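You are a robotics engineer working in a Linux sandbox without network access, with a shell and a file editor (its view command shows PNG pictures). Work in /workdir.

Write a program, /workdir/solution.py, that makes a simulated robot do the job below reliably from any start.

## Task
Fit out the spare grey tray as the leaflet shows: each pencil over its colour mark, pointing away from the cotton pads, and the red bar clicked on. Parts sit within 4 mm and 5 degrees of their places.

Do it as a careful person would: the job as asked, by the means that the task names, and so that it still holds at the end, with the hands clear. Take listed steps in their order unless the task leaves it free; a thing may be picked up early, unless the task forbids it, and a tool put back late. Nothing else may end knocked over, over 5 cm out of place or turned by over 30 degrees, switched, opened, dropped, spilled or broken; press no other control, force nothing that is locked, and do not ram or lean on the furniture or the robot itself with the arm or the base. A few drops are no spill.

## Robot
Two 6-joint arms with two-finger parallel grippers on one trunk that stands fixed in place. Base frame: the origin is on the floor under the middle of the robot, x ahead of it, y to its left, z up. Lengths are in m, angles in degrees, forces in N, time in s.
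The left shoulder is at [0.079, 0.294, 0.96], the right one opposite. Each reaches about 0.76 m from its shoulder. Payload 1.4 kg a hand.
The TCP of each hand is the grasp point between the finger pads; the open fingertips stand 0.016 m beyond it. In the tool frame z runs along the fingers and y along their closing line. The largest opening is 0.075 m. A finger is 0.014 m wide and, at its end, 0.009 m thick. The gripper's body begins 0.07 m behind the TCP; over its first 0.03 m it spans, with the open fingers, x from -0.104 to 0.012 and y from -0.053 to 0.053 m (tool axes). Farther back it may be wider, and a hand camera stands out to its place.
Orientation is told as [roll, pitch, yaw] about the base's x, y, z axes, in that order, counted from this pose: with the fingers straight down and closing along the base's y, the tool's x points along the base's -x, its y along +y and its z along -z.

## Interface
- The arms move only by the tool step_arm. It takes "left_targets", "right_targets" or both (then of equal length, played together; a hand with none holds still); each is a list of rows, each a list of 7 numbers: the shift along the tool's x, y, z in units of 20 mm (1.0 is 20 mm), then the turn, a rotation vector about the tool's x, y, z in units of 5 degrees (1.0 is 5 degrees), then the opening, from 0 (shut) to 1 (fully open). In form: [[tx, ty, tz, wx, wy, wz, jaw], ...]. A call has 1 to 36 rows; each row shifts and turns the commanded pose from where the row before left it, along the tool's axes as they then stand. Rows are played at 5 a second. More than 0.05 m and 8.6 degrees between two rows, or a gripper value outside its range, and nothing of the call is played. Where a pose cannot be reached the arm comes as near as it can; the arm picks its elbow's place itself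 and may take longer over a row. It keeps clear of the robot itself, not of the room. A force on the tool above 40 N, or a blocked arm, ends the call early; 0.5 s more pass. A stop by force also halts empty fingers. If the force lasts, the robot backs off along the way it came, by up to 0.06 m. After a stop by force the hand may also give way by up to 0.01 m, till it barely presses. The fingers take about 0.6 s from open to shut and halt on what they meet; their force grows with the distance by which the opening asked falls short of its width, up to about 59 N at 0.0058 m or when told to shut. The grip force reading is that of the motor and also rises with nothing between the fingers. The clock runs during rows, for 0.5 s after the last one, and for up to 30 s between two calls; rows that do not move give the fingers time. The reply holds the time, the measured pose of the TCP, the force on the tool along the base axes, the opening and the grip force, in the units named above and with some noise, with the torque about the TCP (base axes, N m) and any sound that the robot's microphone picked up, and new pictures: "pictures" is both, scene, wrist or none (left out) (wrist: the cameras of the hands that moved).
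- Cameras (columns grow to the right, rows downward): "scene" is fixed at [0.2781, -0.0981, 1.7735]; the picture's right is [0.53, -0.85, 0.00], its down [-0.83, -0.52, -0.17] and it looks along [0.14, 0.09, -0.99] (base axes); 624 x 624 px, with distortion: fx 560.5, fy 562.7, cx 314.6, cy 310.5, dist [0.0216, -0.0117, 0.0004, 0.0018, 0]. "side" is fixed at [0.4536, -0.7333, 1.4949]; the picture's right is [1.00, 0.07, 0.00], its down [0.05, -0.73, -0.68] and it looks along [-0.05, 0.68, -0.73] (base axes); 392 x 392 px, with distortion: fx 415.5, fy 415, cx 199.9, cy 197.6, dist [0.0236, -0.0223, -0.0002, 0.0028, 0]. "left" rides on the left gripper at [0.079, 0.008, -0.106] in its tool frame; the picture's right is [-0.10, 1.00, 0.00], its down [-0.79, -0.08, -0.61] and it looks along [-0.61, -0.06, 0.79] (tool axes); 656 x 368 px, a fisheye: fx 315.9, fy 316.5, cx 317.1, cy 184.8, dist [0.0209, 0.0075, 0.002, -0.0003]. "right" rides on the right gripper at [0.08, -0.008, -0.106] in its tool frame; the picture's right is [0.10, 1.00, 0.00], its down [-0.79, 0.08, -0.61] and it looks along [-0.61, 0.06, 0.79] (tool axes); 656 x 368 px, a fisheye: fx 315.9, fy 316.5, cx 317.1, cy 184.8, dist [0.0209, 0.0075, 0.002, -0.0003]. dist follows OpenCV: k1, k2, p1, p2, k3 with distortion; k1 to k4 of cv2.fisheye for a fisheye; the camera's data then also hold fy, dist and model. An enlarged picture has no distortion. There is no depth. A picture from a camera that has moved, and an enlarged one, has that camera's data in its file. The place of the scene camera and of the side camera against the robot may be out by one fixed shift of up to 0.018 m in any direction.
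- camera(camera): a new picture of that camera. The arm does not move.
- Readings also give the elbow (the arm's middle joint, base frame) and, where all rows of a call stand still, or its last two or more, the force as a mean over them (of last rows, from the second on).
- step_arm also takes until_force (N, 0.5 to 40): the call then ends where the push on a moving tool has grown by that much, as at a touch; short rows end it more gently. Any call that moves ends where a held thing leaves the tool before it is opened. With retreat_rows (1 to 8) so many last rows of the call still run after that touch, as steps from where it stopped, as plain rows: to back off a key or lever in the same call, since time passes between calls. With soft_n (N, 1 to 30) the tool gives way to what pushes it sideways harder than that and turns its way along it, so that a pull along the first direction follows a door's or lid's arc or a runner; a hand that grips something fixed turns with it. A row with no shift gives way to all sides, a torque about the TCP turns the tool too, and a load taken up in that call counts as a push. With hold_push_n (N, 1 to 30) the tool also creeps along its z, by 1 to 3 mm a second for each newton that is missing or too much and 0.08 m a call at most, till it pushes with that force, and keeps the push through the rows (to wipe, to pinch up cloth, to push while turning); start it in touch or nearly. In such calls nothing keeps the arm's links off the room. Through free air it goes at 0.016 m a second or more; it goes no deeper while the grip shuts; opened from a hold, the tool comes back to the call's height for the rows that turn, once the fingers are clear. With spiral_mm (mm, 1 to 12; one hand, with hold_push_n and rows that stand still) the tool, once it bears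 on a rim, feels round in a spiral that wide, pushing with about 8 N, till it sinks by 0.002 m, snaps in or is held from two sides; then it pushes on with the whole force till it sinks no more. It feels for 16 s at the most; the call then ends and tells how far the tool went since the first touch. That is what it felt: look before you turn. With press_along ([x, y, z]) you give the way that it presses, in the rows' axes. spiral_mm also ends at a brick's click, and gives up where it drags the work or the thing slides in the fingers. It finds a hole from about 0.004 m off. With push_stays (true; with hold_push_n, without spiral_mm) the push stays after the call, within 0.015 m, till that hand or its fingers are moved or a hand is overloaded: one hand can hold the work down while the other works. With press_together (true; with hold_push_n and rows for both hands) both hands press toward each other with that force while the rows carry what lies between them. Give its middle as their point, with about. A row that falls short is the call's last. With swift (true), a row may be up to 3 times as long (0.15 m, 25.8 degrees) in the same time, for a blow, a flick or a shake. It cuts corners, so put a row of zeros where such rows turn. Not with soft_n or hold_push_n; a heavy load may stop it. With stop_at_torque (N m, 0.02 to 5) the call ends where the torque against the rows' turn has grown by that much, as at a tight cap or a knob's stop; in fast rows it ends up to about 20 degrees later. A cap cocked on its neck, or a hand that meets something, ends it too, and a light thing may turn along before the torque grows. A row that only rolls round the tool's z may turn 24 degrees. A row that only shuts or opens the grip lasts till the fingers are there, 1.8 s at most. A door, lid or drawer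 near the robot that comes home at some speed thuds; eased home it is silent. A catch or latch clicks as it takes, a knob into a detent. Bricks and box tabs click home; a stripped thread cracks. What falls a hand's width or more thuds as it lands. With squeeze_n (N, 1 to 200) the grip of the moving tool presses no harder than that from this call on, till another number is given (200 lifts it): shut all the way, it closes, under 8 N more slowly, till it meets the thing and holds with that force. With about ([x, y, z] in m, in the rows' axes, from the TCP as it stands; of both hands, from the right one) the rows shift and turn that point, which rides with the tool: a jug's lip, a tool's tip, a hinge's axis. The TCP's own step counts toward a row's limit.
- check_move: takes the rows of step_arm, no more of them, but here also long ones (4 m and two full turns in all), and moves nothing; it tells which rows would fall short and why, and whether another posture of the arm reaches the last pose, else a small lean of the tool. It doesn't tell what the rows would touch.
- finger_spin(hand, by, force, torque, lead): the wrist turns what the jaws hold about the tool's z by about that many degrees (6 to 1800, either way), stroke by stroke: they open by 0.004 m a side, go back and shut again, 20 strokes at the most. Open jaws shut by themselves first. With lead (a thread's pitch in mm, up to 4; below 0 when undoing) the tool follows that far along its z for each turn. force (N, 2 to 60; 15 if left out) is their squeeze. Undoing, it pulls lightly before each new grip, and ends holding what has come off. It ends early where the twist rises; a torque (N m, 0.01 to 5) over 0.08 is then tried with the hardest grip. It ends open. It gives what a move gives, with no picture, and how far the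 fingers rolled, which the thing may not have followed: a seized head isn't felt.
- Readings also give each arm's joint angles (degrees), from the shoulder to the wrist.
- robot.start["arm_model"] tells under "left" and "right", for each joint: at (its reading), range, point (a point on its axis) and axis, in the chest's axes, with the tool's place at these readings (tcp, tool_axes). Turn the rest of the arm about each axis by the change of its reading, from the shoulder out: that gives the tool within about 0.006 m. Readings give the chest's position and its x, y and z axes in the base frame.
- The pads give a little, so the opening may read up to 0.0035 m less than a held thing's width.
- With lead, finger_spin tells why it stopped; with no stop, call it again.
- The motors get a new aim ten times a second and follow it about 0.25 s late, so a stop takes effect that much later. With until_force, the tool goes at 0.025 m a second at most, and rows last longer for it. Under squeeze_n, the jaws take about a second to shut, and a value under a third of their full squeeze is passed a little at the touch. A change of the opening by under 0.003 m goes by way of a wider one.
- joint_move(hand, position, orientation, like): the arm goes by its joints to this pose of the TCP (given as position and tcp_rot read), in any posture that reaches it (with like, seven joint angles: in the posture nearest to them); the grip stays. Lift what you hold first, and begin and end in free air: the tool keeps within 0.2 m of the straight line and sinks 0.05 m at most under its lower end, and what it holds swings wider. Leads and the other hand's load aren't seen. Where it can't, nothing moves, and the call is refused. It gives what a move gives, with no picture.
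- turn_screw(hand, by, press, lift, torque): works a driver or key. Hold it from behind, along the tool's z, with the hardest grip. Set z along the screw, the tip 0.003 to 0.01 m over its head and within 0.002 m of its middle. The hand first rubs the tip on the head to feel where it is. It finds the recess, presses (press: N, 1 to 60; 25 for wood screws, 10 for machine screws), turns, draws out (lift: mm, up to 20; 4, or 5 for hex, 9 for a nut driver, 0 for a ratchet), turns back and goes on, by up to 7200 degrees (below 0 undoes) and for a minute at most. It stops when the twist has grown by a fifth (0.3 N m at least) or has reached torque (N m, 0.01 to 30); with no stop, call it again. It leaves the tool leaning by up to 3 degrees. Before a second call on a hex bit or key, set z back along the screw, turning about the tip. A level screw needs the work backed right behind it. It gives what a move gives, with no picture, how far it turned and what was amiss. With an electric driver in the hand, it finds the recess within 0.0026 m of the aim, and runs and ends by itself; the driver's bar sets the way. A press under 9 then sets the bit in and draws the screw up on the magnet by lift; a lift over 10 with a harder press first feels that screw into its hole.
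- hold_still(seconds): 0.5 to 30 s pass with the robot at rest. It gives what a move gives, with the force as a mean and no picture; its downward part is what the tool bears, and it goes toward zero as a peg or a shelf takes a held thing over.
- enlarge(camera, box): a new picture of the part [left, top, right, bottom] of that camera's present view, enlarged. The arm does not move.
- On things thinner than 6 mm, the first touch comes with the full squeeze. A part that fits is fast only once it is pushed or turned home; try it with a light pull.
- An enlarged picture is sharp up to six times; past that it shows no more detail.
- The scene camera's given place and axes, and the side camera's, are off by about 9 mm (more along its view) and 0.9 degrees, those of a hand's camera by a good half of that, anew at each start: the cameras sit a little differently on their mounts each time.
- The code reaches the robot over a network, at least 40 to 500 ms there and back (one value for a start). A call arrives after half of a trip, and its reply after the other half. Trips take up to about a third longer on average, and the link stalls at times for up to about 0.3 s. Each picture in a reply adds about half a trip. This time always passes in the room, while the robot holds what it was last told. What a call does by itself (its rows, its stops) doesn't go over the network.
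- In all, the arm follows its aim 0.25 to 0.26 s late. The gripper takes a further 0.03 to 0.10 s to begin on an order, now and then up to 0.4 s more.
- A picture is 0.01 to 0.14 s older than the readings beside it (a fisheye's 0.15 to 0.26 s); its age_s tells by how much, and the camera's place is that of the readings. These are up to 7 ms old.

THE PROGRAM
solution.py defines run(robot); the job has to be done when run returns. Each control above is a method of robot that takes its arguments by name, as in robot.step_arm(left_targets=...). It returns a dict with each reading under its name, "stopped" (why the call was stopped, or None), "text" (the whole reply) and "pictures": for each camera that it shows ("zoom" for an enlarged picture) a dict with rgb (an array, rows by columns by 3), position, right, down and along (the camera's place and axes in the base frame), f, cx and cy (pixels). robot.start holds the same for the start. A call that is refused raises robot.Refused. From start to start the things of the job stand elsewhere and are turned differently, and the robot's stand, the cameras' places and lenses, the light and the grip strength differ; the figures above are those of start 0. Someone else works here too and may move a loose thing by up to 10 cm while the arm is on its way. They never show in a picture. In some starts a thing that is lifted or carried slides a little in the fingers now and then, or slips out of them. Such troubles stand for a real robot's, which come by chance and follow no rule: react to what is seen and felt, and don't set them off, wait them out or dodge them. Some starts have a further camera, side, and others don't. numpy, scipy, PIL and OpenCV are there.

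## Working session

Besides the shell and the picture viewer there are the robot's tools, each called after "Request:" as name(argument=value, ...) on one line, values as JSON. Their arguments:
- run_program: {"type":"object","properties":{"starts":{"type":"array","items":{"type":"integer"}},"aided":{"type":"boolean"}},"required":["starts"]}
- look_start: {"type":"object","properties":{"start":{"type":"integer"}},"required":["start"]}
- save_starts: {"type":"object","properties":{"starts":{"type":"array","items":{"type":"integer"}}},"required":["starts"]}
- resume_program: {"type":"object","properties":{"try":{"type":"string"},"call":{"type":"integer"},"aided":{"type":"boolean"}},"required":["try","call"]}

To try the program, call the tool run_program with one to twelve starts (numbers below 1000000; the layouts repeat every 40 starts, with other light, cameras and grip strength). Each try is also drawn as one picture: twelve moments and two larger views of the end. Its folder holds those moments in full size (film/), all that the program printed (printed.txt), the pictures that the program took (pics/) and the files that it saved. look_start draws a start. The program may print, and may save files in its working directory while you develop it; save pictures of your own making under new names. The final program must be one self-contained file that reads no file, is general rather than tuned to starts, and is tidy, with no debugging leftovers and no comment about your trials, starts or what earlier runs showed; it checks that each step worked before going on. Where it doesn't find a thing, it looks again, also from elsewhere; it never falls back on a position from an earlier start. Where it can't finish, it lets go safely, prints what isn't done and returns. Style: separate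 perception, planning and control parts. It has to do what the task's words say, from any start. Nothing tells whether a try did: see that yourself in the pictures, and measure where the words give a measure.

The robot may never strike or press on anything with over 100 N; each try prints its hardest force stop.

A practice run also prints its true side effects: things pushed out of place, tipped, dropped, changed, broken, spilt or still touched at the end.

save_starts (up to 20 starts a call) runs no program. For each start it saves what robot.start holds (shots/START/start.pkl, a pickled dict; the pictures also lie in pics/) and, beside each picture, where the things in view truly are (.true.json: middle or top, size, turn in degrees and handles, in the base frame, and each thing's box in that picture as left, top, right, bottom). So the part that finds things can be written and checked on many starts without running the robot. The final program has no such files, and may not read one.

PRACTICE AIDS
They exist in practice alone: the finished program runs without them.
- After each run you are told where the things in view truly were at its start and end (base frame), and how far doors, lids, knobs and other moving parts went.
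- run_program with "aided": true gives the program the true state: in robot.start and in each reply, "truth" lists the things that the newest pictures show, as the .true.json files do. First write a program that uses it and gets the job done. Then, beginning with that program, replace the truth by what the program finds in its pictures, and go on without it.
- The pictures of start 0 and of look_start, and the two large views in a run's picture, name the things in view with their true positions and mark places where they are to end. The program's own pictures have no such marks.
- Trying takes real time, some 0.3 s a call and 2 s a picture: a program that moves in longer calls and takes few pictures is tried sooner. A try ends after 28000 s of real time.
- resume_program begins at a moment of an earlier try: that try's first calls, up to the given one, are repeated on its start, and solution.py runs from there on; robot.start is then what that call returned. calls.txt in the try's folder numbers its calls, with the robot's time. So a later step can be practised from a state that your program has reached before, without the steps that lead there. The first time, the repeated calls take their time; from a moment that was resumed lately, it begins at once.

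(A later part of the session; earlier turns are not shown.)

```bash
cd /workdir && cat src/45_plan.py
```

```text
# ======================================================================
# Planning: grasps, ways to let go, and routes
#
# Each choice has a cost: nothing for an upright hand with room to spare, infinity if it cannot be.
# ======================================================================

Grasp = namedtuple("Grasp", "hand hold width cost face")
Pick = namedtuple("Pick", "cost grasp tool opening")
Put = namedtuple("Put", "cost place opening final")
Handover = namedtuple("Handover", "cost place grasp")
CHEST = chest_solids()
HOVER = 38.0


def cheapest(options, refine, tries=14):
    """The best refined option, where `refine` can only add to an option's cost; None if none holds."""
    best = None
    for option in sorted(options, key=lambda o: o[0]):
        if option[0] >= (best.cost if best else np.inf) or tries == 0:
            break
        refined = refine(*option)
        if refined and refined.cost < np.inf:
            tries -= 1
            best = refined if best is None or refined.cost < best.cost else best
    return best


def margins(model, tool):
    """How far an arm stays from its joints' limits (degrees) and its hand from the chest (mm)."""
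    based = model.in_base(tool)
    slack = model.kinematics.slack(model.kinematics.solve(based) - model.state[2])
    if slack < 0 or based[0, 3] > 380:
        return slack, np.inf
    return slack, clearance(CHEST, carry(based, hand_points(30)[1])).min()


def effort(model, tool, rise=HOVER):
    """The cost for an arm to hold its tool at a pose and straight above it."""
    worst = np.full(2, np.inf)
    for height in {rise, 0.0}:
        worst = np.minimum(worst, margins(model, shift(z=height) @ tool))
        if worst[0] < 2.5 or worst[1] < 14:
            return np.inf
    return ((np.maximum([10, 32] - worst, 0) / [5, 14]) ** 2).sum()


def crowding(obstacles, tool, opening):
    """The cost of a hand's nearness to things."""
    fingers, body = hand_points(math.ceil(opening))
    room = np.r_[clearance(obstacles, carry(tool, fingers)), (clearance(obstacles, carry(tool, body)) - 5) / 3]
    return np.inf if room.min() < 0.3 else (np.maximum(1 - np.sort(room)[:12] / 3, 0) ** 2).mean() * 3


def pointing(spot, yaw, lean, distance):
    """The pose of a tool that points at a spot from a distance, leaning away from its camera's side."""
    return shift(*spot) @ turn(Z_AXIS, yaw) @ turn(Y_AXIS, -lean) @ DOWN @ shift(z=-distance)


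def vantage(model, spot, yaws, distance):
    """A pose from which a hand's camera sees a spot, looking along one of `yaws` as nearly as it can."""
    options = [((swing / 30) ** 2 + ((lean - 10) / 20) ** 2 + (more / 40) ** 2,
                pointing(spot, yaw + swing, lean, distance + more))
               for yaw in yaws for swing in (0, -25, 25, -55, 55, -90, 90)
               for lean in (-15, 0, 10, 25, 40) for more in (0, 50, 110)]
    best = cheapest(options, lambda cost, tool: Put(cost + effort(model, tool, 0.0), tool, None, False))
    return best and best.place


def route(model, target, points, obstacles):
    """True poses that take a hand, whose shape with its load is `points`, clear of things to a pose."""
    def raised(t, height):
        return shift(z=max(0.0, height - carry(t, points)[:, 2].min())) @ t

    start, ways = model.tool(), []
    for height in (-100, 45, 80, 120, 170, 230):
        top, end = raised(start, height), raised(target, height)
        first, last = model.joints_for(top), model.joints_for(end)
        count = int(max(np.abs(last - first).max() / 6.5, gap(top, end)[0] / 32, gap(top, end)[1] / 7)) + 1
        crossing = [raised(model.tool_at(q), height) for q in np.linspace(first, last, count + 1)[1:]]
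        rising, sinking = between(start, top, 25, 7), between(end, target, 25, 7)
        room = min(clearance(obstacles, carry(t, points)).min() for t in [top] + crossing)
        slack, chest = np.min([margins(model, t) for t in rising + crossing + sinking], 0)
        ways.append((min(room - 9 - min(count, 6), chest - 12, slack * 5), rising + crossing + sinking))
        if ways[-1][0] > 0:
            break
    return max(ways, key=lambda way: way[0])[1]


class Planner:
    """Ways to bring one part to its place: straight, by way of a free spot, or from hand to hand."""

    LEANS = (-30, -20, -10, 0, 10, 20, 28, 36, 46)
    STOPOVER, HANDOVER = 5.0, 8.0

    def __init__(self, world, models, part):
        self.world, self.models, self.part = world, models, part
        self.obstacles = world.obstacles(part)

    def grasps(self, face):
        """Grasps by either hand that come down the z of `face` and close along its y."""
        part, points = self.part, carry(inverse(face), self.part.points)
        half = points[:, 0].max()
        for offset in PITCH * np.arange(-4, 5):
            if abs(offset) > half - 10:
                continue
            slab = points[np.abs(points[:, 0] - offset) < 6.9]
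            top = slab[:, 2].max()
            across = slab[slab[:, 2] > top - part.bite, 1]
            for end, lean in itertools.product((0, 180), self.LEANS):
                tip = (offset, (across.min() + across.max()) / 2, top - part.bite + 4 * abs(math.sin(math.radians(lean))))
                hold = face @ pointing(tip, end, lean, FINGERTIP)
                x, _, z = carry(inverse(hold) @ face, (half if end else -half, 0, 0))
                unseen = min(max(11 - heading((z + 106, 79 - x)), 0) / 4, 1.7) ** 2
                cost = (lean / 20) ** 2 + 2.5 * (offset / half) ** 2 + unseen
                yield from (Grasp(hand, hold, np.ptp(across), cost, face) for hand in self.models)

    def rolled(self, grasp, degrees):
        """The turn, in the part's frame, that swings a hand sideways round what it grips."""
        centre = np.zeros(3) if self.part.kind == "pencil" else carry(grasp.hold, (0, 0, FINGERTIP - 4))
        return pivot(centre, grasp.face[:3, 0], degrees)

    def reachable_picks(self):
        """Grasps that an arm reaches where the part lies, each with a cost and the hand's roll."""
        part = self.part
        face = max((turn(X_AXIS, a) for a in (0, 90, 180, 270)), key=lambda f: (part.pose @ f)[2, 2])
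        ease = 25 if part.kind == "pencil" else 14
        faces = [face, face @ turn(Z_AXIS, 90)] if 2 * part.half[0] < FULL_OPENING - 10 else [face]
        for grasp in itertools.chain(*map(self.grasps, faces)):
            for size in (0, 12, 21, 30) if part.kind == "block" else (0, 12, 21, 30, 38):
                efforts = {roll: effort(self.models[grasp.hand], part.pose @ self.rolled(grasp, roll) @ grasp.hold)
                           for roll in {size, -size}}
                yield from ((grasp.cost + cost + (roll / ease) ** 2, grasp, roll)
                            for roll, cost in efforts.items() if cost < np.inf)
                if min(efforts.values()) < 0.3:
                    break

    def roomy_pick(self, cost, grasp, roll):
        """A pick with its depth and its opening fitted to what lies around."""
        part, picks = self.part, []
        itself = placed(part.solids, part.pose)
        span = grasp.width + 8 * abs(math.sin(math.radians(roll))) * (part.kind != "pencil")
        most = part.bite - (5.6 if part.kind == "pencil" else 4.3) + 3 * abs(grasp.hold[:3, 2] @ grasp.face[:3, 0])
        for rise in np.linspace(0, most, int(most / 1.3) + 2):
            lifted = grasp._replace(hold=shift(*rise * grasp.face[:3, 2]) @ grasp.hold, cost=grasp.cost + 2.5 * rise / part.bite)
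            tool = part.pose @ self.rolled(grasp, roll) @ lifted.hold
            shut = crowding(self.obstacles, tool, grasp.width)
            for spare, tight in ((16, 0.0), (10, 0.6), (6, 2.0)) if shut < np.inf else ():
                opening = min(span + spare, FULL_OPENING)
                crowded = max(shut, crowding(self.obstacles + itself, tool, opening))
                picks.append(Pick(cost + lifted.cost - grasp.cost + tight + crowded, lifted, tool, opening))
                if crowded < shut + 0.3:
                    break
            if picks and shut < 0.4 and picks[-1].cost < np.inf:
                break
        return min(picks, key=lambda p: p.cost, default=None)

    def seats(self, grasp):
        """Poses at or just over the part's place in which a grasp may let go of it, with their costs."""
        part, model = self.part, self.models[grasp.hand]
        pencil = part.kind == "pencil"
        for twin, roll in itertools.product(part.twins, (0, 14, -14, 26, -26) if pencil else (0,)):
            seat = part.goal @ twin @ turn(X_AXIS, roll)
            if (seat @ grasp.hold)[2, 2] < -0.65 and abs(grasp.hold[0, 1]) < 0.5:
                cost = effort(model, seat @ grasp.hold) + (roll / 25) ** 2
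                if cost < np.inf:
                    yield cost, seat

    def ending(self, grasp):
        """How a grasp best lets go of the part at its place; None if it cannot."""
        pencil = self.part.kind == "pencil"
        opening = grasp.width + (4.0 if pencil else 7.0)
        offsets = list(itertools.product((0, 2, -2), (0, 2.5, 5, 8, 11, 15)) if pencil
                       else itertools.product((0,), (0, 1.5, 3, 5)))
        options = [(cost + 0.4 * abs(aside) + 0.15 * lift, shift(aside, 0, lift) @ seat)
                   for cost, seat in self.seats(grasp) for aside, lift in offsets]
        return cheapest(options, lambda cost, place: Put(
            cost + crowding(self.obstacles, place @ grasp.hold, opening), place, opening, True), 5)

    def finishers(self):
        """Good grasps for the last leg, of each hand and from each end, with the cost of that leg."""
        groups = {}
        for grasp in self.grasps(np.eye(4)):
            cost = grasp.cost + min((cost for cost, _ in self.seats(grasp)), default=np.inf)
            key = grasp.hand, grasp.hold[0, 0] > 0, np.sign(round(carry(grasp.hold, (0, 0, FINGERTIP))[0] / 40))
            groups.setdefault(key, []).append((cost, grasp))
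        best = [option for options in groups.values() for option in sorted(options, key=lambda o: o[0])[:2]]
        endings = [(grasp, self.ending(grasp)) for cost, grasp in best if cost < np.inf]
        return [grasp._replace(cost=grasp.cost + ending.cost) for grasp, ending in endings if ending]

    def free_spots(self):
        """Poses in which the part would lie upright and free on the board, with their costs."""
        part, cell = self.part, 4.0
        taken = np.ones((int(np.ptp(BOARD_X) / cell) + 2, int(np.ptp(BOARD_Y) / cell) + 2), np.uint8)
        taken[1:-1, 1:-1] = 0
        corner = np.array([BOARD_X[0], BOARD_Y[0]]) - cell / 2
        for solid in self.world.solids(part):
            if solid.corners[:, 2].max() > 1:
                cv2.fillConvexPoly(taken, cv2.convexHull(np.int32((solid.corners[:, :2] - corner) / cell + 0.5)[:, ::-1].copy()), 1)
        room = ndimage.distance_transform_edt(1 - taken) * cell
        outline = np.array(list(itertools.product(np.linspace(-1, 1, 13), (-1, 1), (0,)))) * part.half
        spots = []
        for x, y, yaw in itertools.product(range(*BOARD_X, 25), range(*BOARD_Y, 25), range(0, 360, 30)):
            spot = shift(x, y, -part.points[:, 2].min()) @ turn(Z_AXIS, yaw)
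            least = ndimage.map_coordinates(room, ((carry(spot, outline)[:, :2] - corner) / cell).T, order=0).min()
            if least > 10:
                spots.append(((max(30 - least, 0) / 15) ** 2, spot))
        return spots

    def stopovers(self):
        """Free spots from which some finisher reaches the part, with the cost of all that follows."""
        last_legs = sorted(self.finishers, key=lambda grasp: grasp.cost)
        options = []
        for cost, spot in self.free_spots[::len(self.free_spots) // 400 + 1]:
            best = np.inf
            for grasp in last_legs:
                if grasp.cost < best:
                    best = min(best, grasp.cost + effort(self.models[grasp.hand], spot @ grasp.hold))
            options.append((self.STOPOVER + cost + best, spot))
        return options

    def set_down(self, grasp, options):
        """The best of some spots for a grasp to leave the part on; None if it reaches none."""
        def refine(cost, spot):
            tool, opening = spot @ grasp.hold, grasp.width + 8
            cost += effort(self.models[grasp.hand], tool) if tool[2, 2] < -0.65 else np.inf
            if cost < np.inf:
                lifted = shift(z=max(0.0, 1.0 - carry(tool, hand_points(math.ceil(opening))[0])[:, 2].min()))
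                return Put(cost + crowding(self.obstacles, lifted @ tool, opening), lifted @ spot, opening, False)
            return None
        return cheapest(options, refine, 6)

    def meeting(self, cost, giver, taker):
        """Where two hands best meet to pass the part between their grasps; None if they cannot."""
        fingers, body = hand_points(math.ceil(taker.width + 24))
        others = placed(sum(hand_solids(giver.width + 12), []), giver.hold)
        room = min(clearance(others, carry(taker.hold, points)).min() - margin
                   for points, margin in ((fingers, 7), (body, 9)))
        if room < 0:
            return None
        down = giver.hold[:3, 2] + taker.hold[:3, 2]
        roll = math.degrees(math.atan2(-down[1], -down[2]) if np.hypot(*down[1:]) > 0.3 else math.pi / 2)
        options = []
        for yaw, more in itertools.product(range(0, 360, 20), (0, -20, 20, 180)):
            rotation = turn(Z_AXIS, yaw) @ turn(X_AXIS, roll + more)
            ways = [(self.models[g.hand].in_base(rotation @ g.hold)[1:3, 2] * (1 if g.hand == "right" else -1, -1))
                    for g in (giver, taker)]
            if np.all(np.array(ways) > (0.3, -0.15)):
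                options += [(cost + (max(8 - room, 0) / 8) ** 2 + (wrap(more, 180) / 30) ** 2 + abs(y) / 200,
                             shift(*carry(self.models[giver.hand].base, (x, y, BOARD_HEIGHT + 95))) @ rotation)
                            for x, y in itertools.product((350, 410), (0, -90, 90))]

        def refine(cost, place):
            tools = [(self.models[g.hand], place @ g.hold @ shift(z=back)) for g in (giver, taker) for back in (0, -45)]
            for model, tool in tools:
                cost += effort(model, tool, 0.0) / 2 if cost < np.inf else 0
            if cost < np.inf:
                cost += sum(crowding(self.obstacles, tool, FULL_OPENING) for _, tool in tools)
            return Handover(cost, place, taker)
        return cheapest(options, refine, 4)

    def onward(self, grasp):
        """What best follows once a grasp holds the part: a Put or a Handover; None if nothing can."""
        part = self.part
        ways = [self.ending(grasp)]
        if ways[0] is None or ways[0].cost > self.STOPOVER:
            if abs(grasp.hold[1, 2]) < 0.7 and any((twin @ grasp.hold)[2, 2] < -0.65 for twin in part.twins):
                ways.append(self.set_down(grasp, self.stopovers))
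            else:
                options = [(self.HANDOVER + taker.cost, grasp, taker._replace(hold=twin @ taker.hold))
                           for taker in self.finishers for twin in part.twins if taker.hand != grasp.hand]
                ways.append(cheapest(options, self.meeting, 3))
        return min((way for way in ways if way), key=lambda way: way.cost, default=None)

    def plan(self, keep=None):
        """The pick that begins the best whole way; None if there is none.

        A pick like `keep`, for which the hand is already on its way, is preferred.
        """
        def bonus(grasp):
            same = keep and keep.hand == grasp.hand and max(gap(keep.hold, grasp.hold)) < 9
            return 0.0 if same or keep is None else 1.0

        def refine(_, cost, grasp, roll):
            pick = self.roomy_pick(cost, grasp, roll)
            onward = pick and pick.cost < np.inf and self.onward(pick.grasp)
            return pick._replace(cost=pick.cost + onward.cost) if onward else None

        options, detour = [], self.STOPOVER if self.part.pose[2, 2] > 0.7 else self.HANDOVER
        for cost, grasp, roll in self.reachable_picks():
            rest = min((cost for cost, _ in self.seats(grasp)), default=np.inf)
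            options.append((cost + bonus(grasp) + min(rest, detour), cost + bonus(grasp), grasp, roll))
        return cheapest(options, refine, 8)
```

```bash
cd /workdir && cat src/60_job.py dev/dbg.py dev/build.py dev/rlib.py
```

```text
# ======================================================================
# Control: the job
# ======================================================================


class Setback(Exception):
    """A step has not worked, and the part has to be found and taken anew."""


class GiveUp(Exception):
    """The job cannot be finished."""


def backed_off(tool, distance):
    """A tool's pose, drawn back upward in the plane between its fingers."""
    return shift(*distance * unit(Z_AXIS - tool[2, 1] * tool[:3, 1])) @ tool


class Job:
    PLACE_TOLERANCE = (3.0, 3.5)

    def __init__(self, robot):
        self.world = World()
        self.lookout = Lookout(robot, self.world)
        self.arms = {hand: Arm(robot, hand) for hand in ("left", "right")}
        self.models = {hand: arm.model for hand, arm in self.arms.items()}
        self.parked = set()

    def do(self):
        self.prepare()
        for part in self.world.parts:
            self.fit(part)
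        self.park_all()

    # ---- getting about

    @staticmethod
    def station(arm, x, y, z, yaw):
        side = 1 if arm.hand == "left" else -1
        return arm.kinematics.solve(shift(x, side * y, z) @ turn(Z_AXIS, side * yaw) @ DOWN)

    def park(self, arm):
        if arm not in self.parked:
            self.travel(arm, arm.model.tool_at(self.station(arm, 340, 280, 1000, 0)))
            arm.swing(self.station(arm, 60, 560, 1010, 90))
            self.parked.add(arm)

    def park_all(self):
        for arm in self.arms.values():
            self.park(arm)

    def call_up(self, hand):
        """Gives the work area to one arm."""
        for arm in self.arms.values():
            if arm.hand != hand:
                self.park(arm)
        return self.arms[hand]

    def travel(self, arm, target, load=()):
        """Takes a hand, with a load given in its frame, over all obstacles to a pose."""
        if arm in self.parked:
            self.parked.remove(arm)
            arm.swing(self.station(arm, 340, 280, 1000, 0))
        points = np.vstack([*hand_points(math.ceil(max(arm.opening, arm.jaw))), *([wire(load, 6)] if load else [])])
        way = route(arm.model, target, points, self.world.obstacles())
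        if not arm.follow([arm.model.joints_for(t) for t in way]):
            raise Setback(f"the {arm.hand} arm was stopped on its way: {arm.trouble}")

    # ---- finding out how things stand

    def prepare(self):
        for arm in self.arms.values():
            arm.anchor()
            arm.swing(self.station(arm, 60, 560, 1010, 90))
            self.parked.add(arm)
        survey = self.lookout.survey("scene")
        if survey is None:
            raise GiveUp("the board was not found")
        self.lookout.locate(survey, self.world.parts)
        for arm in self.arms.values():
            arm.model.begin(self.lookout.board)
        for hand in ("left", "right"):
            self.calibrate(self.call_up(hand))

    def calibrate(self, arm):
        """Finds the camera's seat on a hand, and the arm's errors, from a few looks at the tray."""
        model, views = arm.model, []
        toward = heading(-carry(model.base, arm.kinematics.points[0]))
        for y, yaw, distance in ((0, 0, 150), (-60, -50, 110), (60, 50, 100), (0, 0, 80)):
            self.travel(arm, vantage(model, (10, y, 0), [toward + yaw], distance))
            if not views:
                mount = fit_mount([arm.picture()], model.lens, arm.opening)
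                model.mount = model.mount if mount is None else mount
            views.append(self.lookout.look(arm))
        mount = fit_mount(views, model.lens, arm.opening)
        if mount is None or sum(view.fixed for view in views) < 2:
            raise GiveUp(f"the {arm.hand} hand's camera could not be matched to the board")
        model.mount = mount

    def search(self, part):
        self.park_all()
        for camera in self.lookout.cameras:
            survey = self.lookout.survey(camera)
            if survey is not None:
                self.lookout.locate(survey, [part])
            if part.pose is not None:
                return
        raise GiveUp(f"the {part.name} was not found")

    # ---- one part

    def fit(self, part):
        for _ in range(2):
            try:
                if part.pose is None:
                    self.search(part)
                arm, grasp = self.pick_up(part)
                if self.deliver(arm, part, grasp):
                    return
            except Setback as setback:
                print(f"{part.name}: {setback}")
                self.recover(part)
        raise GiveUp(f"the {part.name} would not go in")

    def recover(self, part):
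        for arm in self.arms.values():
            if arm not in self.parked:
                arm.set_jaw(max(arm.jaw, arm.opening + 6))
                arm.move([shift(z=max(0, 70 - arm.pose[2, 3])) @ arm.pose])
                arm.set_jaw(FULL_OPENING)
        part.pose, part.held, part.seated = None, False, False

    def pick_up(self, part):
        pick = Planner(self.world, self.models, part).plan()
        for _ in range(4):
            if pick is None:
                raise Setback("no hand can take it where it lies")
            arm = self.call_up(pick.grasp.hand)
            self.travel(arm, backed_off(pick.tool, HOVER))
            if not self.lookout.track(self.lookout.look(arm, without=part), part):
                raise Setback("it is not where it was")
            pick = Planner(self.world, self.models, part).plan(pick.grasp)
            if pick and pick.grasp.hand == arm.hand and max(gap(arm.pose, backed_off(pick.tool, HOVER))) < 12:
                return arm, self.grip(arm, part, pick)
        raise Setback("it does not keep still")

    def grip(self, arm, part, pick):
        near = backed_off(pick.tool, 16)
        arm.set_jaw(pick.opening)
        arm.move([near], 10)
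        arm.settle(near, 1.5 if pick.opening - pick.grasp.width > 12 else 0.7)
        arm.move([pick.tool], 4, learn=False)
        if (arm.pose - pick.tool)[2, 3] > 3.5:
            raise Setback("the fingers came down on something")
        arm.set_jaw(0, squeeze_n=12 if part.material == "pads" else 25)
        arm.set_jaw(0)
        grasp = pick.grasp
        hold = inverse(part.pose) @ arm.pose
        flush = grasp.hold @ nudge(step_of(inverse(grasp.hold) @ hold) * [1, 0, 1, 0, 1, 0])
        part.held, part.seated = True, False
        arm.move([shift(z=8) @ arm.pose], 4, learn=False)
        arm.move([shift(z=HOVER - 8) @ arm.pose], 10)
        return self.check_hold(arm, part, grasp._replace(hold=flush))

    def check_hold(self, arm, part, grasp):
        """The grasp as the hand's camera now shows it."""
        view = self.lookout.look(arm, placed(part.solids, inverse(grasp.hold)))
        hold = self.lookout.in_hand(view, part, arm.pose, [grasp.hold])
        if hold is None or arm.opening < grasp.width - 5:
            raise Setback("it is not in the hand")
        self.lookout.track_tray(view, placed(part.solids, arm.pose @ inverse(hold)))
        return grasp._replace(hold=hold)

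    def deliver(self, arm, part, grasp):
        """Brings a held part to its place or to a free spot. Tells whether it is now fitted."""
        put = Planner(self.world, self.models, part).onward(grasp)
        for _ in range(3):
            if not isinstance(put, Put):
                raise Setback("it cannot be brought to its place as it is held")
            self.travel(arm, shift(z=HOVER) @ put.place @ grasp.hold, placed(part.solids, inverse(grasp.hold)))
            grasp = self.check_hold(arm, part, grasp)
            put = Planner(self.world, self.models, part).onward(grasp)
            if put and max(gap(arm.pose, shift(z=HOVER) @ put.place @ grasp.hold)) < 12:
                break
        else:
            raise Setback("it does not keep still in the hand")
        if put.final and part.kind == "wall":
            self.slot_in(arm, part, put.place, grasp.hold)
        elif put.final and part.kind == "bar":
            self.click_on(arm, part, put.place, grasp.hold)
        else:
            self.lower(arm, put.place @ grasp.hold)
        part.pose, part.held = arm.pose @ inverse(grasp.hold), False
        arm.set_jaw(put.opening)
        arm.move([backed_off(arm.pose, 12)], 4, learn=False)
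        arm.move([shift(z=HOVER) @ arm.pose], 10)
        arm.set_jaw(FULL_OPENING)
        if put.final:
            self.inspect(arm, part)
        return put.final

    @staticmethod
    def lower(arm, tool):
        near = shift(z=12) @ tool
        arm.move([near], 10)
        arm.settle(near)
        arm.move([tool], 3, learn=False)

    def slot_in(self, arm, part, seat, hold):
        """Dips one end of a wall into the tray, slides that end home, and lets the other follow."""
        end = 1.0 if carry(hold, (0, 0, FINGERTIP))[0] > 0 else -1.0
        corner = np.array([end * part.half[0], 0, -part.half[2]])
        floor = carry(seat, corner)[2]

        def at(inward, height, tilt):
            return shift(z=height - floor) @ seat @ shift(-end * inward) @ pivot(corner, Y_AXIS, end * tilt) @ hold

        arm.move([at(2.4, RIM_Z + 4, 5)], 8)
        arm.settle(at(2.4, RIM_Z + 4, 5))
        arm.move([at(2.4, 24.5, 5), at(-1.7, 24.5, 5), at(-1.7, 23.5, 0), at(0, 16, 0), at(0, floor - 1, 0)], 3, learn=False)
        if (arm.pose - seat @ hold)[2, 3] > 2.5:
            raise Setback("it did not go down its slots")

    def click_on(self, arm, part, seat, hold):
        self.lower(arm, seat @ hold)
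        arm.move([shift(z=-20) @ seat @ hold], 3, learn=False)

    def inspect(self, arm, part):
        found = self.lookout.in_place(self.lookout.look(arm, without=part), part)
        if found is None or np.any(np.array(part.miss(found)) > self.PLACE_TOLERANCE):
            raise Setback("it does not sit in its place")
        part.pose, part.seated = part.upright(found), True
        self.world.fitted.append(part)


def run(robot):
    job = Job(robot)
    try:
        job.do()
    except GiveUp as reason:
        print("Not done:", reason)
import pickle,time,traceback
np.set_printoptions(precision=2,suppress=True,linewidth=170)
T0=time.time(); REC=[]; STATE={'n':0,'t':0}
def pr(*a): print('[%d %.0fs r%.0f]'%(STATE['n'],STATE['t'],time.time()-T0),*a,file=open('out.txt','a'))
class Spy:
    def __init__(s,r): s.r=r; s.start=r.start; s.Refused=r.Refused; REC.append(('start',{},s.strip(r.start)))
    @staticmethod
    def strip(x):
        x=dict(x); x['pictures']={k:{a:b for a,b in v.items() if a!='rgb'} for k,v in x.get('pictures',{}).items()}; return x
    def __getattr__(s,n):
        def f(**k):
            x=getattr(s.r,n)(**k); STATE['n']+=1; STATE['t']=x.get('time_s',STATE['t']); REC.append((n,k,s.strip(x)))
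            if x.get('stopped'): pr('STOPPED',x['stopped'])
            extra=[q for q in x if not q.startswith(('left_','right_','chest')) and q not in('stopped','text','time_s','pictures','truth','taken') and 'times;' not in q and 'joints allow' not in q]
            if extra: pr('EXTRA',[(q,x[q]) for q in extra])
            return x
        return f
def overlay(view,fits,name):
    im=np.clip((view.rgb/255.)**.75*255,0,255).astype(np.uint8); im=cv2.resize(im,None,fx=1.5,fy=1.5,interpolation=cv2.INTER_CUBIC)
    for f,P,c in fits:
        k=0
        for o in getattr(f,'outlines',[]):
            m=f.matched[k:k+len(o.points)];k+=len(o.points)
            for p,ok in zip(view.project(carry(P,o.points)),m):
                q=((p+.5)*1.5-.5)*16; cv2.circle(im,(int(q[0]),int(q[1])),16,c if ok else (255,0,255),-1,cv2.LINE_AA,4)
    cv2.putText(im,name,(5,18),0,.6,(255,255,255),1); cv2.imwrite('o%03d.jpg'%STATE['n'],im[...,::-1],[1,88])
def wrapm(cls,name,after=None,before=None):
    f=getattr(cls,name); static=isinstance(cls.__dict__[name],staticmethod)
    def g(*a,**k):
        b=before(*a,**k) if before else None
        r=f(*a,**k)
        if after: after(r,b,*a,**k)
        return r
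    setattr(cls,name,staticmethod(g) if static else g)
def err(a,b): return np.r_[(a-b)[:3,3],np.degrees(vector_of(a@inverse(b)))]
def gdesc(g):
    h=g.hold; tip=carry(h,(0,0,16)); return '%s tip%s z%s w%.1f'%(g.hand[0],tip.round(1),h[:3,2].round(2),g.width)
def a_look(v,b,L,arm,*a,**k):
    pr(' look',arm.hand[0],'%.2f'%v.fix.share,v.fix.count,'' if v.fixed else 'UNFIXED',np.r_[carry(inverse(v.fix.fit.pose),arm.pose[:3,3])-arm.pose[:3,3],step_of(inverse(v.fix.fit.pose))[3:]],'open %.1f'%arm.opening)
    overlay(v,[(v.fix.fit,np.eye(4),(0,255,255))],'look')
def a_sight(tag):
    def f(r,b,L,v,part,*a,**k):
        s=v.sighting
        pr(' ',tag,part.name,'share %.2f n %d gain %.2f'%(s.share,s.count,s.mean_gain),'d',step_of(inverse(b)@s.pose),'' if r is not None and r is not False else 'FAILED')
        overlay(v,[(v.fix.fit,np.eye(4),(0,255,255)),(s.fit,s.pose,(0,255,0))],tag+' '+part.name)
    return f
wrapm(Lookout,'look',a_look)
wrapm(Lookout,'track',a_sight('track'),lambda L,v,p:p.pose)
wrapm(Lookout,'in_hand',a_sight('in_hand'),lambda L,v,p,t,h:t@inverse(h[0]))
wrapm(Lookout,'in_place',a_sight('in_place'),lambda L,v,p:p.goal)
wrapm(Lookout,'track_tray',lambda r,b,L,*a:pr('  tray',step_of(L.world.tray_pose)[[0,1,5]]) if np.abs(L.world.tray_pose-b).max()>.3 else 0,lambda L,*a:L.world.tray_pose)
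wrapm(Lookout,'locate',lambda r,b,L,s,parts:[pr('  located',p.name,None if p.pose is None else step_of(p.pose).round(1),p.seated) for p in parts if not p.seated or len(parts)<5])
wrapm(Lookout,'survey',lambda r,b,L,c:pr('survey',c,r is not None and step_of(L.board)))
wrapm(Planner,'plan',lambda r,b,*a:pr('  plan',r and ('%.1f'%r.cost,gdesc(r.grasp),'open %.0f'%r.opening,'roll %.0f'%step_of(inverse(a[0].part.pose)@r.tool@inverse(r.grasp.hold))[3])))
wrapm(Arm,'settle',lambda r,b,A,t,*a:pr('   settle',r,STATE['n']-b,err(A.pose,t)),lambda *a:STATE['n'])
wrapm(Arm,'move',lambda r,b,A,t,*a,**k:pr('   move',err(A.pose,t[-1]),'F',A.reply[A.hand+'_wrist_force']))
wrapm(Arm,'set_jaw',lambda r,b,A,o,**k:pr('   jaw %.1f -> %.1f'%(o,A.opening),A.reply[A.hand+'_grip_force']))
wrapm(Job,'fit',None,lambda J,p:pr('=====',p.name))
wrapm(Job,'calibrate',lambda r,b,J,arm:pr('mount',step_of(inverse(arm.model.lens)@arm.model.mount),'off',arm.model.state[2]))
_print=print
_run=run
def run(robot):
    globals()['print']=lambda *a,**k:_print(*a,**k) if k else pr('PRINT',*a)
    try: _run(Spy(robot))
    except Exception: pr(traceback.format_exc())
    pr('END'); pickle.dump(REC,open('rec.pkl','wb'))
import glob,sys
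parts=[open(f).read().rstrip('\n') for f in sorted(glob.glob('/workdir/src/*.py'))]
parts+=[open('/workdir/dev/'+n+'.py').read().rstrip('\n') for n in sys.argv[1:]]
s='\n\n\n'.join(parts)+'\n'
compile(s,'solution.py','exec')
open('/workdir/solution.py','w').write(s); print(len(s.splitlines()),'lines')
exec(open('/workdir/dev/lib.py').read())
def load(run):
    """recorded calls with their pictures"""
    d=f'/workdir/runs/{run}'; R=pickle.load(open(d+'/rec.pkl','rb'))
    files={}
    for f in sorted(glob.glob(d+'/pics/*.png')): files.setdefault(f.split('_')[-1][:-4],[]).append(f)
    for n,k,x in R:
        for c,p in x['pictures'].items():
            p['file']=files[c].pop(0) if files.get(c) else None
    return R
def pic(p): return dict(p,rgb=np.array(Image.open(p['file']).convert('RGB')))
def lags(R):
    st=R[0][2]; K={h:Kinematics(st,h) for h in('left','right')}; cmd={h:tool_reading(st,h) for h in K}; last=dict(cmd); out=[]
    for i,(n,k,x) in enumerate(R[1:],1):
        if n=='joint_move': h=k['hand']; cmd[h]=last[h]; out.append((i,h,None,None,None))
        if n=='step_arm':
            for h in K:
                if h+'_targets' in k:
                    P=[K[h].solve(cmd[h])]
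                    for r in k[h+'_targets']:
                        cmd[h]=cmd[h]@nudge(np.r_[np.array(r[:3])*20,np.array(r[3:6])*5]); P.append(K[h].solve(cmd[h]))
                    out.append((i,h,np.array(P),K[h].solve(last[h]),K[h].solve(tool_reading(x,h))))
        if 'left_position' in x: last={h:tool_reading(x,h) for h in K}
    return K,out
```

```bash
cd /workdir && cat src/30_view.py src/31_fit.py src/32_locate.py
```

```text
# ======================================================================
# Perception: pictures and the fit of models to their edges
# ======================================================================

PIXEL_ORIGIN = 0.5
EDGE_NOISE = 0.6


class View:
    """One picture, its lens and its camera's pose: as read (`given`) and as found (`pose`)."""

    def __init__(self, picture):
        axes = np.column_stack([picture["right"], picture["down"], picture["along"]])
        u, _, vt = np.linalg.svd(axes)
        self.given = pose(u @ vt, np.array(picture["position"]) * 1000)
        self.pose = self.given
        self.rgb = np.asarray(picture["rgb"])
        self.tone = np.log(self.rgb.astype(np.float32) + 8)
        self.size = np.array(self.rgb.shape[1::-1])
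        self.focal = np.array([picture["f"], picture.get("fy", picture["f"])], float)
        self.centre = np.array([picture["cx"], picture["cy"]], float) - PIXEL_ORIGIN
        self.dist = np.array(picture.get("dist", [0] * 5), float)
        self.fisheye = picture.get("model") == "fisheye"

    def lens(self, points):
        """Pixels of points that are given in the camera's frame."""
        x, y, z = np.moveaxis(points, -1, 0)
        k = self.dist
        if self.fisheye:
            r = np.hypot(x, y) + 1e-9
            a = np.arctan2(r, z)
            a2 = np.minimum(a * a, 2.5)
            scale = a * (1 + a2 * (k[0] + a2 * (k[1] + a2 * (k[2] + a2 * k[3])))) / r
            u, v = x * scale, y * scale
        else:
            z = np.maximum(z, 1e-3)
            x, y = x / z, y / z
            r2 = np.minimum(x * x + y * y, 1.5)
            scale = 1 + r2 * (k[0] + r2 * (k[1] + r2 * k[4]))
            u = x * scale + 2 * k[2] * x * y + k[3] * (r2 + 2 * x * x)
            v = y * scale + 2 * k[3] * x * y + k[2] * (r2 + 2 * y * y)
        return np.stack([u, v], -1) * self.focal + self.centre

    def project(self, points):
        return self.lens(carry(inverse(self.pose), points))

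    def rays(self, pixels):
        """Directions, in the frame of `pose`, in which pixels look."""
        flat = (pixels - self.centre) / self.focal
        for _ in range(4):
            if self.fisheye:
                a = np.linalg.norm(flat, axis=-1, keepdims=True)
                ray = np.concatenate([unit(flat) * np.sin(a), np.cos(a)], -1)
            else:
                ray = np.concatenate([flat, np.ones_like(flat[..., :1])], -1)
            flat = flat + 0.97 * (pixels - self.lens(ray)) / self.focal
        return unit(ray) @ self.pose[:3, :3].T

    def shows(self, pixels, margin=2):
        inside = ((pixels >= margin) & (pixels <= self.size - 1 - margin)).all(-1)
        if self.fisheye:
            inside &= np.linalg.norm((pixels - self.centre) / self.focal, axis=-1) < 1.06
        return inside

    def sample(self, pixels):
        """Log colours at a grid or a list of pixels."""
        grid = np.float32(pixels if pixels.ndim == 3 else pixels[None])
        tones = cv2.remap(self.tone, grid[..., 0], grid[..., 1], cv2.INTER_LINEAR,
                          borderMode=cv2.BORDER_REPLICATE)
        return tones.reshape(pixels.shape[:-1] + (3,))
def tone_of(materials, normals):
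    """The expected log colour of faces, up to the picture's own brightness and cast."""
    return np.array([TONES[m] for m in materials]) - SIDE_SHADE * (1 - normals[:, 2:].clip(0, 1))


def shade_split(tones):
    """Log colours as two hue values and a brightness that counts for less."""
    r, g, b = np.moveaxis(tones, -1, 0)
    return np.stack([(r - g) * 0.7, (r + g - 2 * b) * 0.41, (r + g + b) * 0.2], -1)


class Outline:
    """Points on those edges of a body at which a view should show a change of colour or shade."""

    def __init__(self, view, solids, body_pose, scenery, spacing=6.0):
        body = placed(solids, body_pose)
        eye = view.pose[:3, 3]
        points, tangents, inward, owners = self._edge_points(view, body, eye, spacing)
        pixels = view.project(points)
        along = unit(view.project(points + 0.2 * tangents) - pixels)
        normals = along[:, ::-1] * [1, -1]
        normals *= -np.sign(((view.project(points + 0.2 * inward) - pixels) * normals).sum(1))[:, None]

        everything = body + list(scenery)
        names = np.array([s.material for s in everything] + [UNKNOWN])
        probes = pixels + np.array([-0.5, -1.6, 0.6, 2.0])[:, None, None] * normals
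        index, ranges, faces = cast(everything, eye, view.rays(probes.reshape(-1, 2)))
        seen, ranges, faces = names[index].reshape(4, -1), ranges.reshape(4, -1), faces.reshape(4, -1, 3)
        own = np.linalg.norm(points - eye, axis=1)
        slack = 1.0 + 6 * own / view.focal[0]
        keep = ((seen[0] == names[owners]) & (seen[1] == seen[0]) & (seen[2] == seen[3])
                & (seen[0] != UNKNOWN) & (seen[2] != UNKNOWN)
                & ((seen[2] != seen[0]) | np.isin(seen[0], CREASED))
                & (np.abs(ranges[0] - own) < 3 * slack) & (ranges[2] > own - slack))
        contrast = np.zeros((len(points), 3))
        if keep.any():
            contrast[keep] = shade_split(tone_of(seen[3][keep], faces[3][keep])
                                         - tone_of(seen[1][keep], faces[1][keep]))
        keep &= np.linalg.norm(contrast, axis=1) > 0.11
        self.view, self.normals, self.contrast = view, normals[keep], contrast[keep]
        self.tolerance = 1.0 + 0.25 * view.focal[0] / own[keep]
        self.points, self.materials = carry(inverse(body_pose), points[keep]), seen[0][keep]

    @staticmethod
    def _edge_points(view, body, eye, spacing):
        """Evenly spaced points on outlines and creases, their tangents, and the way into a face."""
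        rows = []
        for i, solid in enumerate(body):
            if len(solid.edges):
                facing = solid.planes[:, :3] @ eye + solid.planes[:, 3] > 0
                front = facing[solid.sides]
                light = solid.planes[solid.sides, 2].clip(0, 1)
                creases = front.all(1) & (np.ptp(light, axis=1) > 0.5)
                useful = (front.sum(1) == 1) | creases
                lit = solid.sides[np.arange(len(front)), (front * (1 + light)).argmax(1)]
                rows.append((solid.edges[useful], solid.middles[lit[useful]], np.full(useful.sum(), i)))
        edges, middles, owners = map(np.concatenate, zip(*rows))
        shares = np.linspace(0, 1, 13)
        spans = edges[:, 1] - edges[:, 0]
        track = view.project(edges[:, :1] + shares[:, None] * spans[:, None])
        run = np.linalg.norm(np.diff(track, axis=1), axis=2).clip(1e-6, 400)
        run = np.cumsum(np.pad(run, ((0, 0), (1, 0))), axis=1)
        which, places = [np.zeros(0, int)], [np.zeros(0)]
        for k in np.flatnonzero((run[:, -1] > 3) & view.shows(track, -60).any(1)):
            count = max(1, int(run[k, -1] / spacing))
            places.append(np.interp((np.arange(count) + 0.5) / count * run[k, -1], run[k], shares))
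            which.append(np.full(count, k))
        which, places = np.concatenate(which), np.concatenate(places)
        points = edges[which, 0] + places[:, None] * spans[which]
        inside = view.shows(view.project(points), 4)
        points, which = points[inside], which[inside]
        return points, unit(spans[which]), unit(middles[which] - points), owners[which]

    def search(self, pixels, reach):
        """Offsets along the normals to the edges that look as expected, and which were found."""
        steps = np.arange(-math.ceil(reach) - 3, math.ceil(reach) + 3.1, 0.5)
        along = self.normals[:, ::-1] * [1, -1]
        line = pixels[:, None] + steps[None, :, None] * self.normals[:, None]
        tones = sum(self.view.sample(line + k * along[:, None]) for k in (-1.2, 0, 1.2)) / 3
        before = (tones[:, 1:-11] + tones[:, 2:-10] + tones[:, 3:-9]) / 3
        after = (tones[:, 11:-1] + tones[:, 10:-2] + tones[:, 9:-3]) / 3
        change = shade_split(after - before)
        size = np.linalg.norm(self.contrast, axis=1)[:, None]
        match = (change * self.contrast[:, None]).sum(2) / size
        stray = np.sqrt(np.maximum((change ** 2).sum(2) - match ** 2, 0))
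        score = (np.minimum(match, size + 0.1 * match) - 0.25 * (match - 1.8 * size).clip(0, 2 * size)
                 - 0.5 * stray) / size
        rows = np.arange(len(pixels))
        best = (score * (1 - 0.3 * (steps[6:-6] / (reach + 1)) ** 2)).argmax(1)
        colours = np.exp(tones)
        direction = unit(np.exp(after[rows, best]) - np.exp(before[rows, best]))
        slope = ((colours[:, 2:] - colours[:, :-2]) * direction[:, None]).sum(2)
        window = best[:, None] + 5 + np.arange(-3, 4)
        peak = window[rows, slope[rows[:, None], window].argmax(1)]
        window = peak[:, None] + np.arange(-2, 3)
        weight = np.maximum(slope[rows[:, None], window] - 0.4 * slope[rows, peak][:, None], 0) + 1e-9
        offsets = (weight * steps[window + 1]).sum(1) / weight.sum(1)
        found = (score[rows, best] > 0.22) & (match[rows, best] > 0.05) & self.view.shows(pixels, 3)
        return offsets, found


class Fit:
    """A body's pose fitted to its edges in some views.

    `spread` (6 x k) holds the small motions, in the body's frame, that the guess may be out by.
    `share` is the part of the edge points that lie on an edge of the picture after the fit.
    """

    def __init__(self, views, solids, guess, spread, scenery, reach):
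        self.guess, self.spread, self.pose = guess, np.asarray(spread, float), guess
        self.state = np.zeros(self.spread.shape[1])
        self.information = np.eye(len(self.state))
        self.share, self.count = 0.0, 0
        drawn = None
        for limit in self._reaches(reach):
            if drawn is None or self._moved(drawn) > 1.5:
                self.outlines = [Outline(v, solids, self.pose, scenery) for v in views]
                self.outlines = [o for o in self.outlines if len(o.points)]
                drawn = self.pose
            if not self.outlines:
                return
            self._improve(limit)

    @staticmethod
    def _reaches(reach):
        while reach > 3:
            yield reach
            reach *= 0.6
        yield from (3, 2.5)

    def _moved(self, drawn):
        return np.percentile(np.linalg.norm(self._pixels(self.pose) - self._pixels(drawn), axis=1), 90)

    def _pixels(self, t):
        return np.concatenate([o.view.project(carry(t, o.points)) for o in self.outlines])

    def _pose_at(self, state):
        return self.guess @ nudge(self.spread @ state)

    def _improve(self, reach):
        normals = np.concatenate([o.normals for o in self.outlines])
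        pixels = self._pixels(self.pose)
        searches = [o.search(o.view.project(carry(self.pose, o.points)), reach) for o in self.outlines]
        offsets, found = map(np.concatenate, zip(*searches))
        slopes = np.stack([((self._pixels(self._pose_at(self.state + 0.01 * e)) - pixels)
                            * normals).sum(1) / 0.01 for e in np.eye(len(self.state))], 1)
        _, group, sizes = np.unique(np.concatenate([o.materials for o in self.outlines]),
                                    return_inverse=True, return_counts=True)
        trust = found / (1 + sizes[group] / 70) / (EDGE_NOISE + 0.15 * reach) ** 2
        step = np.zeros_like(self.state)
        for scale in np.geomspace(max(reach * 0.7, 1.0), max(reach * 0.25, 0.6), 6):
            weights = trust / (1 + ((offsets - slopes @ step) / scale) ** 2) ** 2
            self.information = slopes.T @ (weights[:, None] * slopes) + np.eye(len(step))
            step = np.linalg.solve(self.information, slopes.T @ (weights * offsets) - self.state)
        self.state = self.state + step
        self.pose = self._pose_at(self.state)
        tolerance = np.concatenate([o.tolerance for o in self.outlines])
        self.matched = found & (np.abs(offsets - slopes @ step) < tolerance)
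        self.count, self.share = int(self.matched.sum()), self.matched.mean()

    @property
    def covariance(self):
        return self.spread @ np.linalg.solve(self.information, self.spread.T)
class CameraFix:
    """A camera's pose in the board's frame, from the known things that its views show.

    `guess` and `covariance` (small motions in the camera's frame) tell what is known before;
    `riders` are things that move with the camera, in its frame.
    """

    def __init__(self, views, solids, guess, covariance, riders=(), reach=8.0):
        for view in views:
            view.pose = guess
        spread = -adjoint(guess) @ np.linalg.cholesky(covariance)
        fit = Fit(views, solids, np.eye(4), spread, placed(riders, guess), reach)
        self.pose = inverse(fit.pose) @ guess
        self.share, self.count, self.fit = fit.share, fit.count, fit
        back = np.linalg.inv(np.linalg.cholesky(covariance))
        self.information = back.T @ (fit.information - np.eye(6)) @ back
        self.surprise = np.linalg.norm(fit.state)
        for view in views:
            view.pose = self.pose


def silhouette(view, solids):
    """The pixels of a view that some solids cover."""
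    columns, rows = view.size
    grid = np.stack(np.meshgrid(np.arange(0.0, columns, 4), np.arange(0.0, rows, 4)), -1)
    covered = cast(solids, view.pose[:3, 3], view.rays(grid.reshape(-1, 2)))[0] >= 0
    covered = ndimage.binary_dilation(covered.reshape(grid.shape[:2]))
    return np.kron(covered, np.ones((4, 4), bool))[:rows, :columns]


def overhead(view, frame, xs, ys, z, hidden):
    """A picture's log colours on a level grid (rows along y), and where the picture shows it."""
    grid = np.stack(np.broadcast_arrays(xs[None], ys[:, None], z), -1)
    pixels = view.project(carry(frame, grid))
    shown = view.shows(pixels)
    columns, rows = np.int32(pixels[shown]).T
    shown[shown] = ~hidden[rows, columns]
    return view.sample(pixels), shown


def match_board(view, solids, yaws, reach, blinds=()):
    """Poses of a camera, best first, at which its picture lies best on the board's pattern.

    They are sought from the view's present pose, turned by `yaws` and shifted by up to `reach`.
    """
    cell = 4.0
    xs, ys = (np.arange(low - 12, high + 12, cell) for low, high in (BOARD_X, BOARD_Y))
    eye = np.array([0, 0, 1e5])
    grid = np.stack(np.broadcast_arrays(xs[None], ys[:, None], 0), -1).reshape(-1, 3)
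    tones = np.array([TONES.get(s.material, TONES["wall"]) for s in solids])[cast(solids, eye, unit(grid - eye))[0]]
    pattern = cv2.GaussianBlur(np.float32(shade_split(tones).reshape(len(ys), len(xs), 3)), (0, 0), 0.7)
    wide_xs, wide_ys = (np.arange(v[0] - reach, v[-1] + reach, cell) for v in (xs, ys))
    hidden = silhouette(view, blinds)
    guesses = []
    for yaw in yaws:
        tones, shown = overhead(view, turn(Z_AXIS, yaw), wide_xs, wide_ys, 0, hidden)
        picture = np.float32(shade_split(tones))
        picture[~shown] = picture[shown].mean(0) if shown.any() else 0
        scores = cv2.matchTemplate(picture, pattern, cv2.TM_CCOEFF_NORMED)
        _, score, _, (column, row) = cv2.minMaxLoc(scores)
        board = turn(Z_AXIS, yaw) @ shift(wide_xs[column] - xs[0], wide_ys[row] - ys[0])
        guesses.append((score, inverse(board) @ view.pose))
    return [guess for _, guess in sorted(guesses, key=lambda g: -g[0])[:4]]


def fit_mount(views, lens, opening):
    """A hand camera's pose on the tool, from the fingers in its views; None if they do not show."""
    scenery = [box((-3000, 3000), (-3000, 3000), (300, 310), "backdrop", False),
               box((-310, -300), (-3000, 3000), (-3000, 3000), "backdrop", False),
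               box((-104, 14), (-80, 80), (-110, -54), UNKNOWN, False)]
    views = [copy.copy(view) for view in views]
    for view in views:
        view.pose = lens
    fingers, spread = finger_solids(opening), np.diag([4, 4, 4, 1, 1, 1])
    rough = max((Fit([view], fingers, np.eye(4), spread, scenery, 35) for view in views), key=lambda f: f.share)
    fit = Fit(views, fingers, rough.pose, spread, scenery, 6)
    return inverse(fit.pose) @ lens if fit.share > 0.55 else None
```

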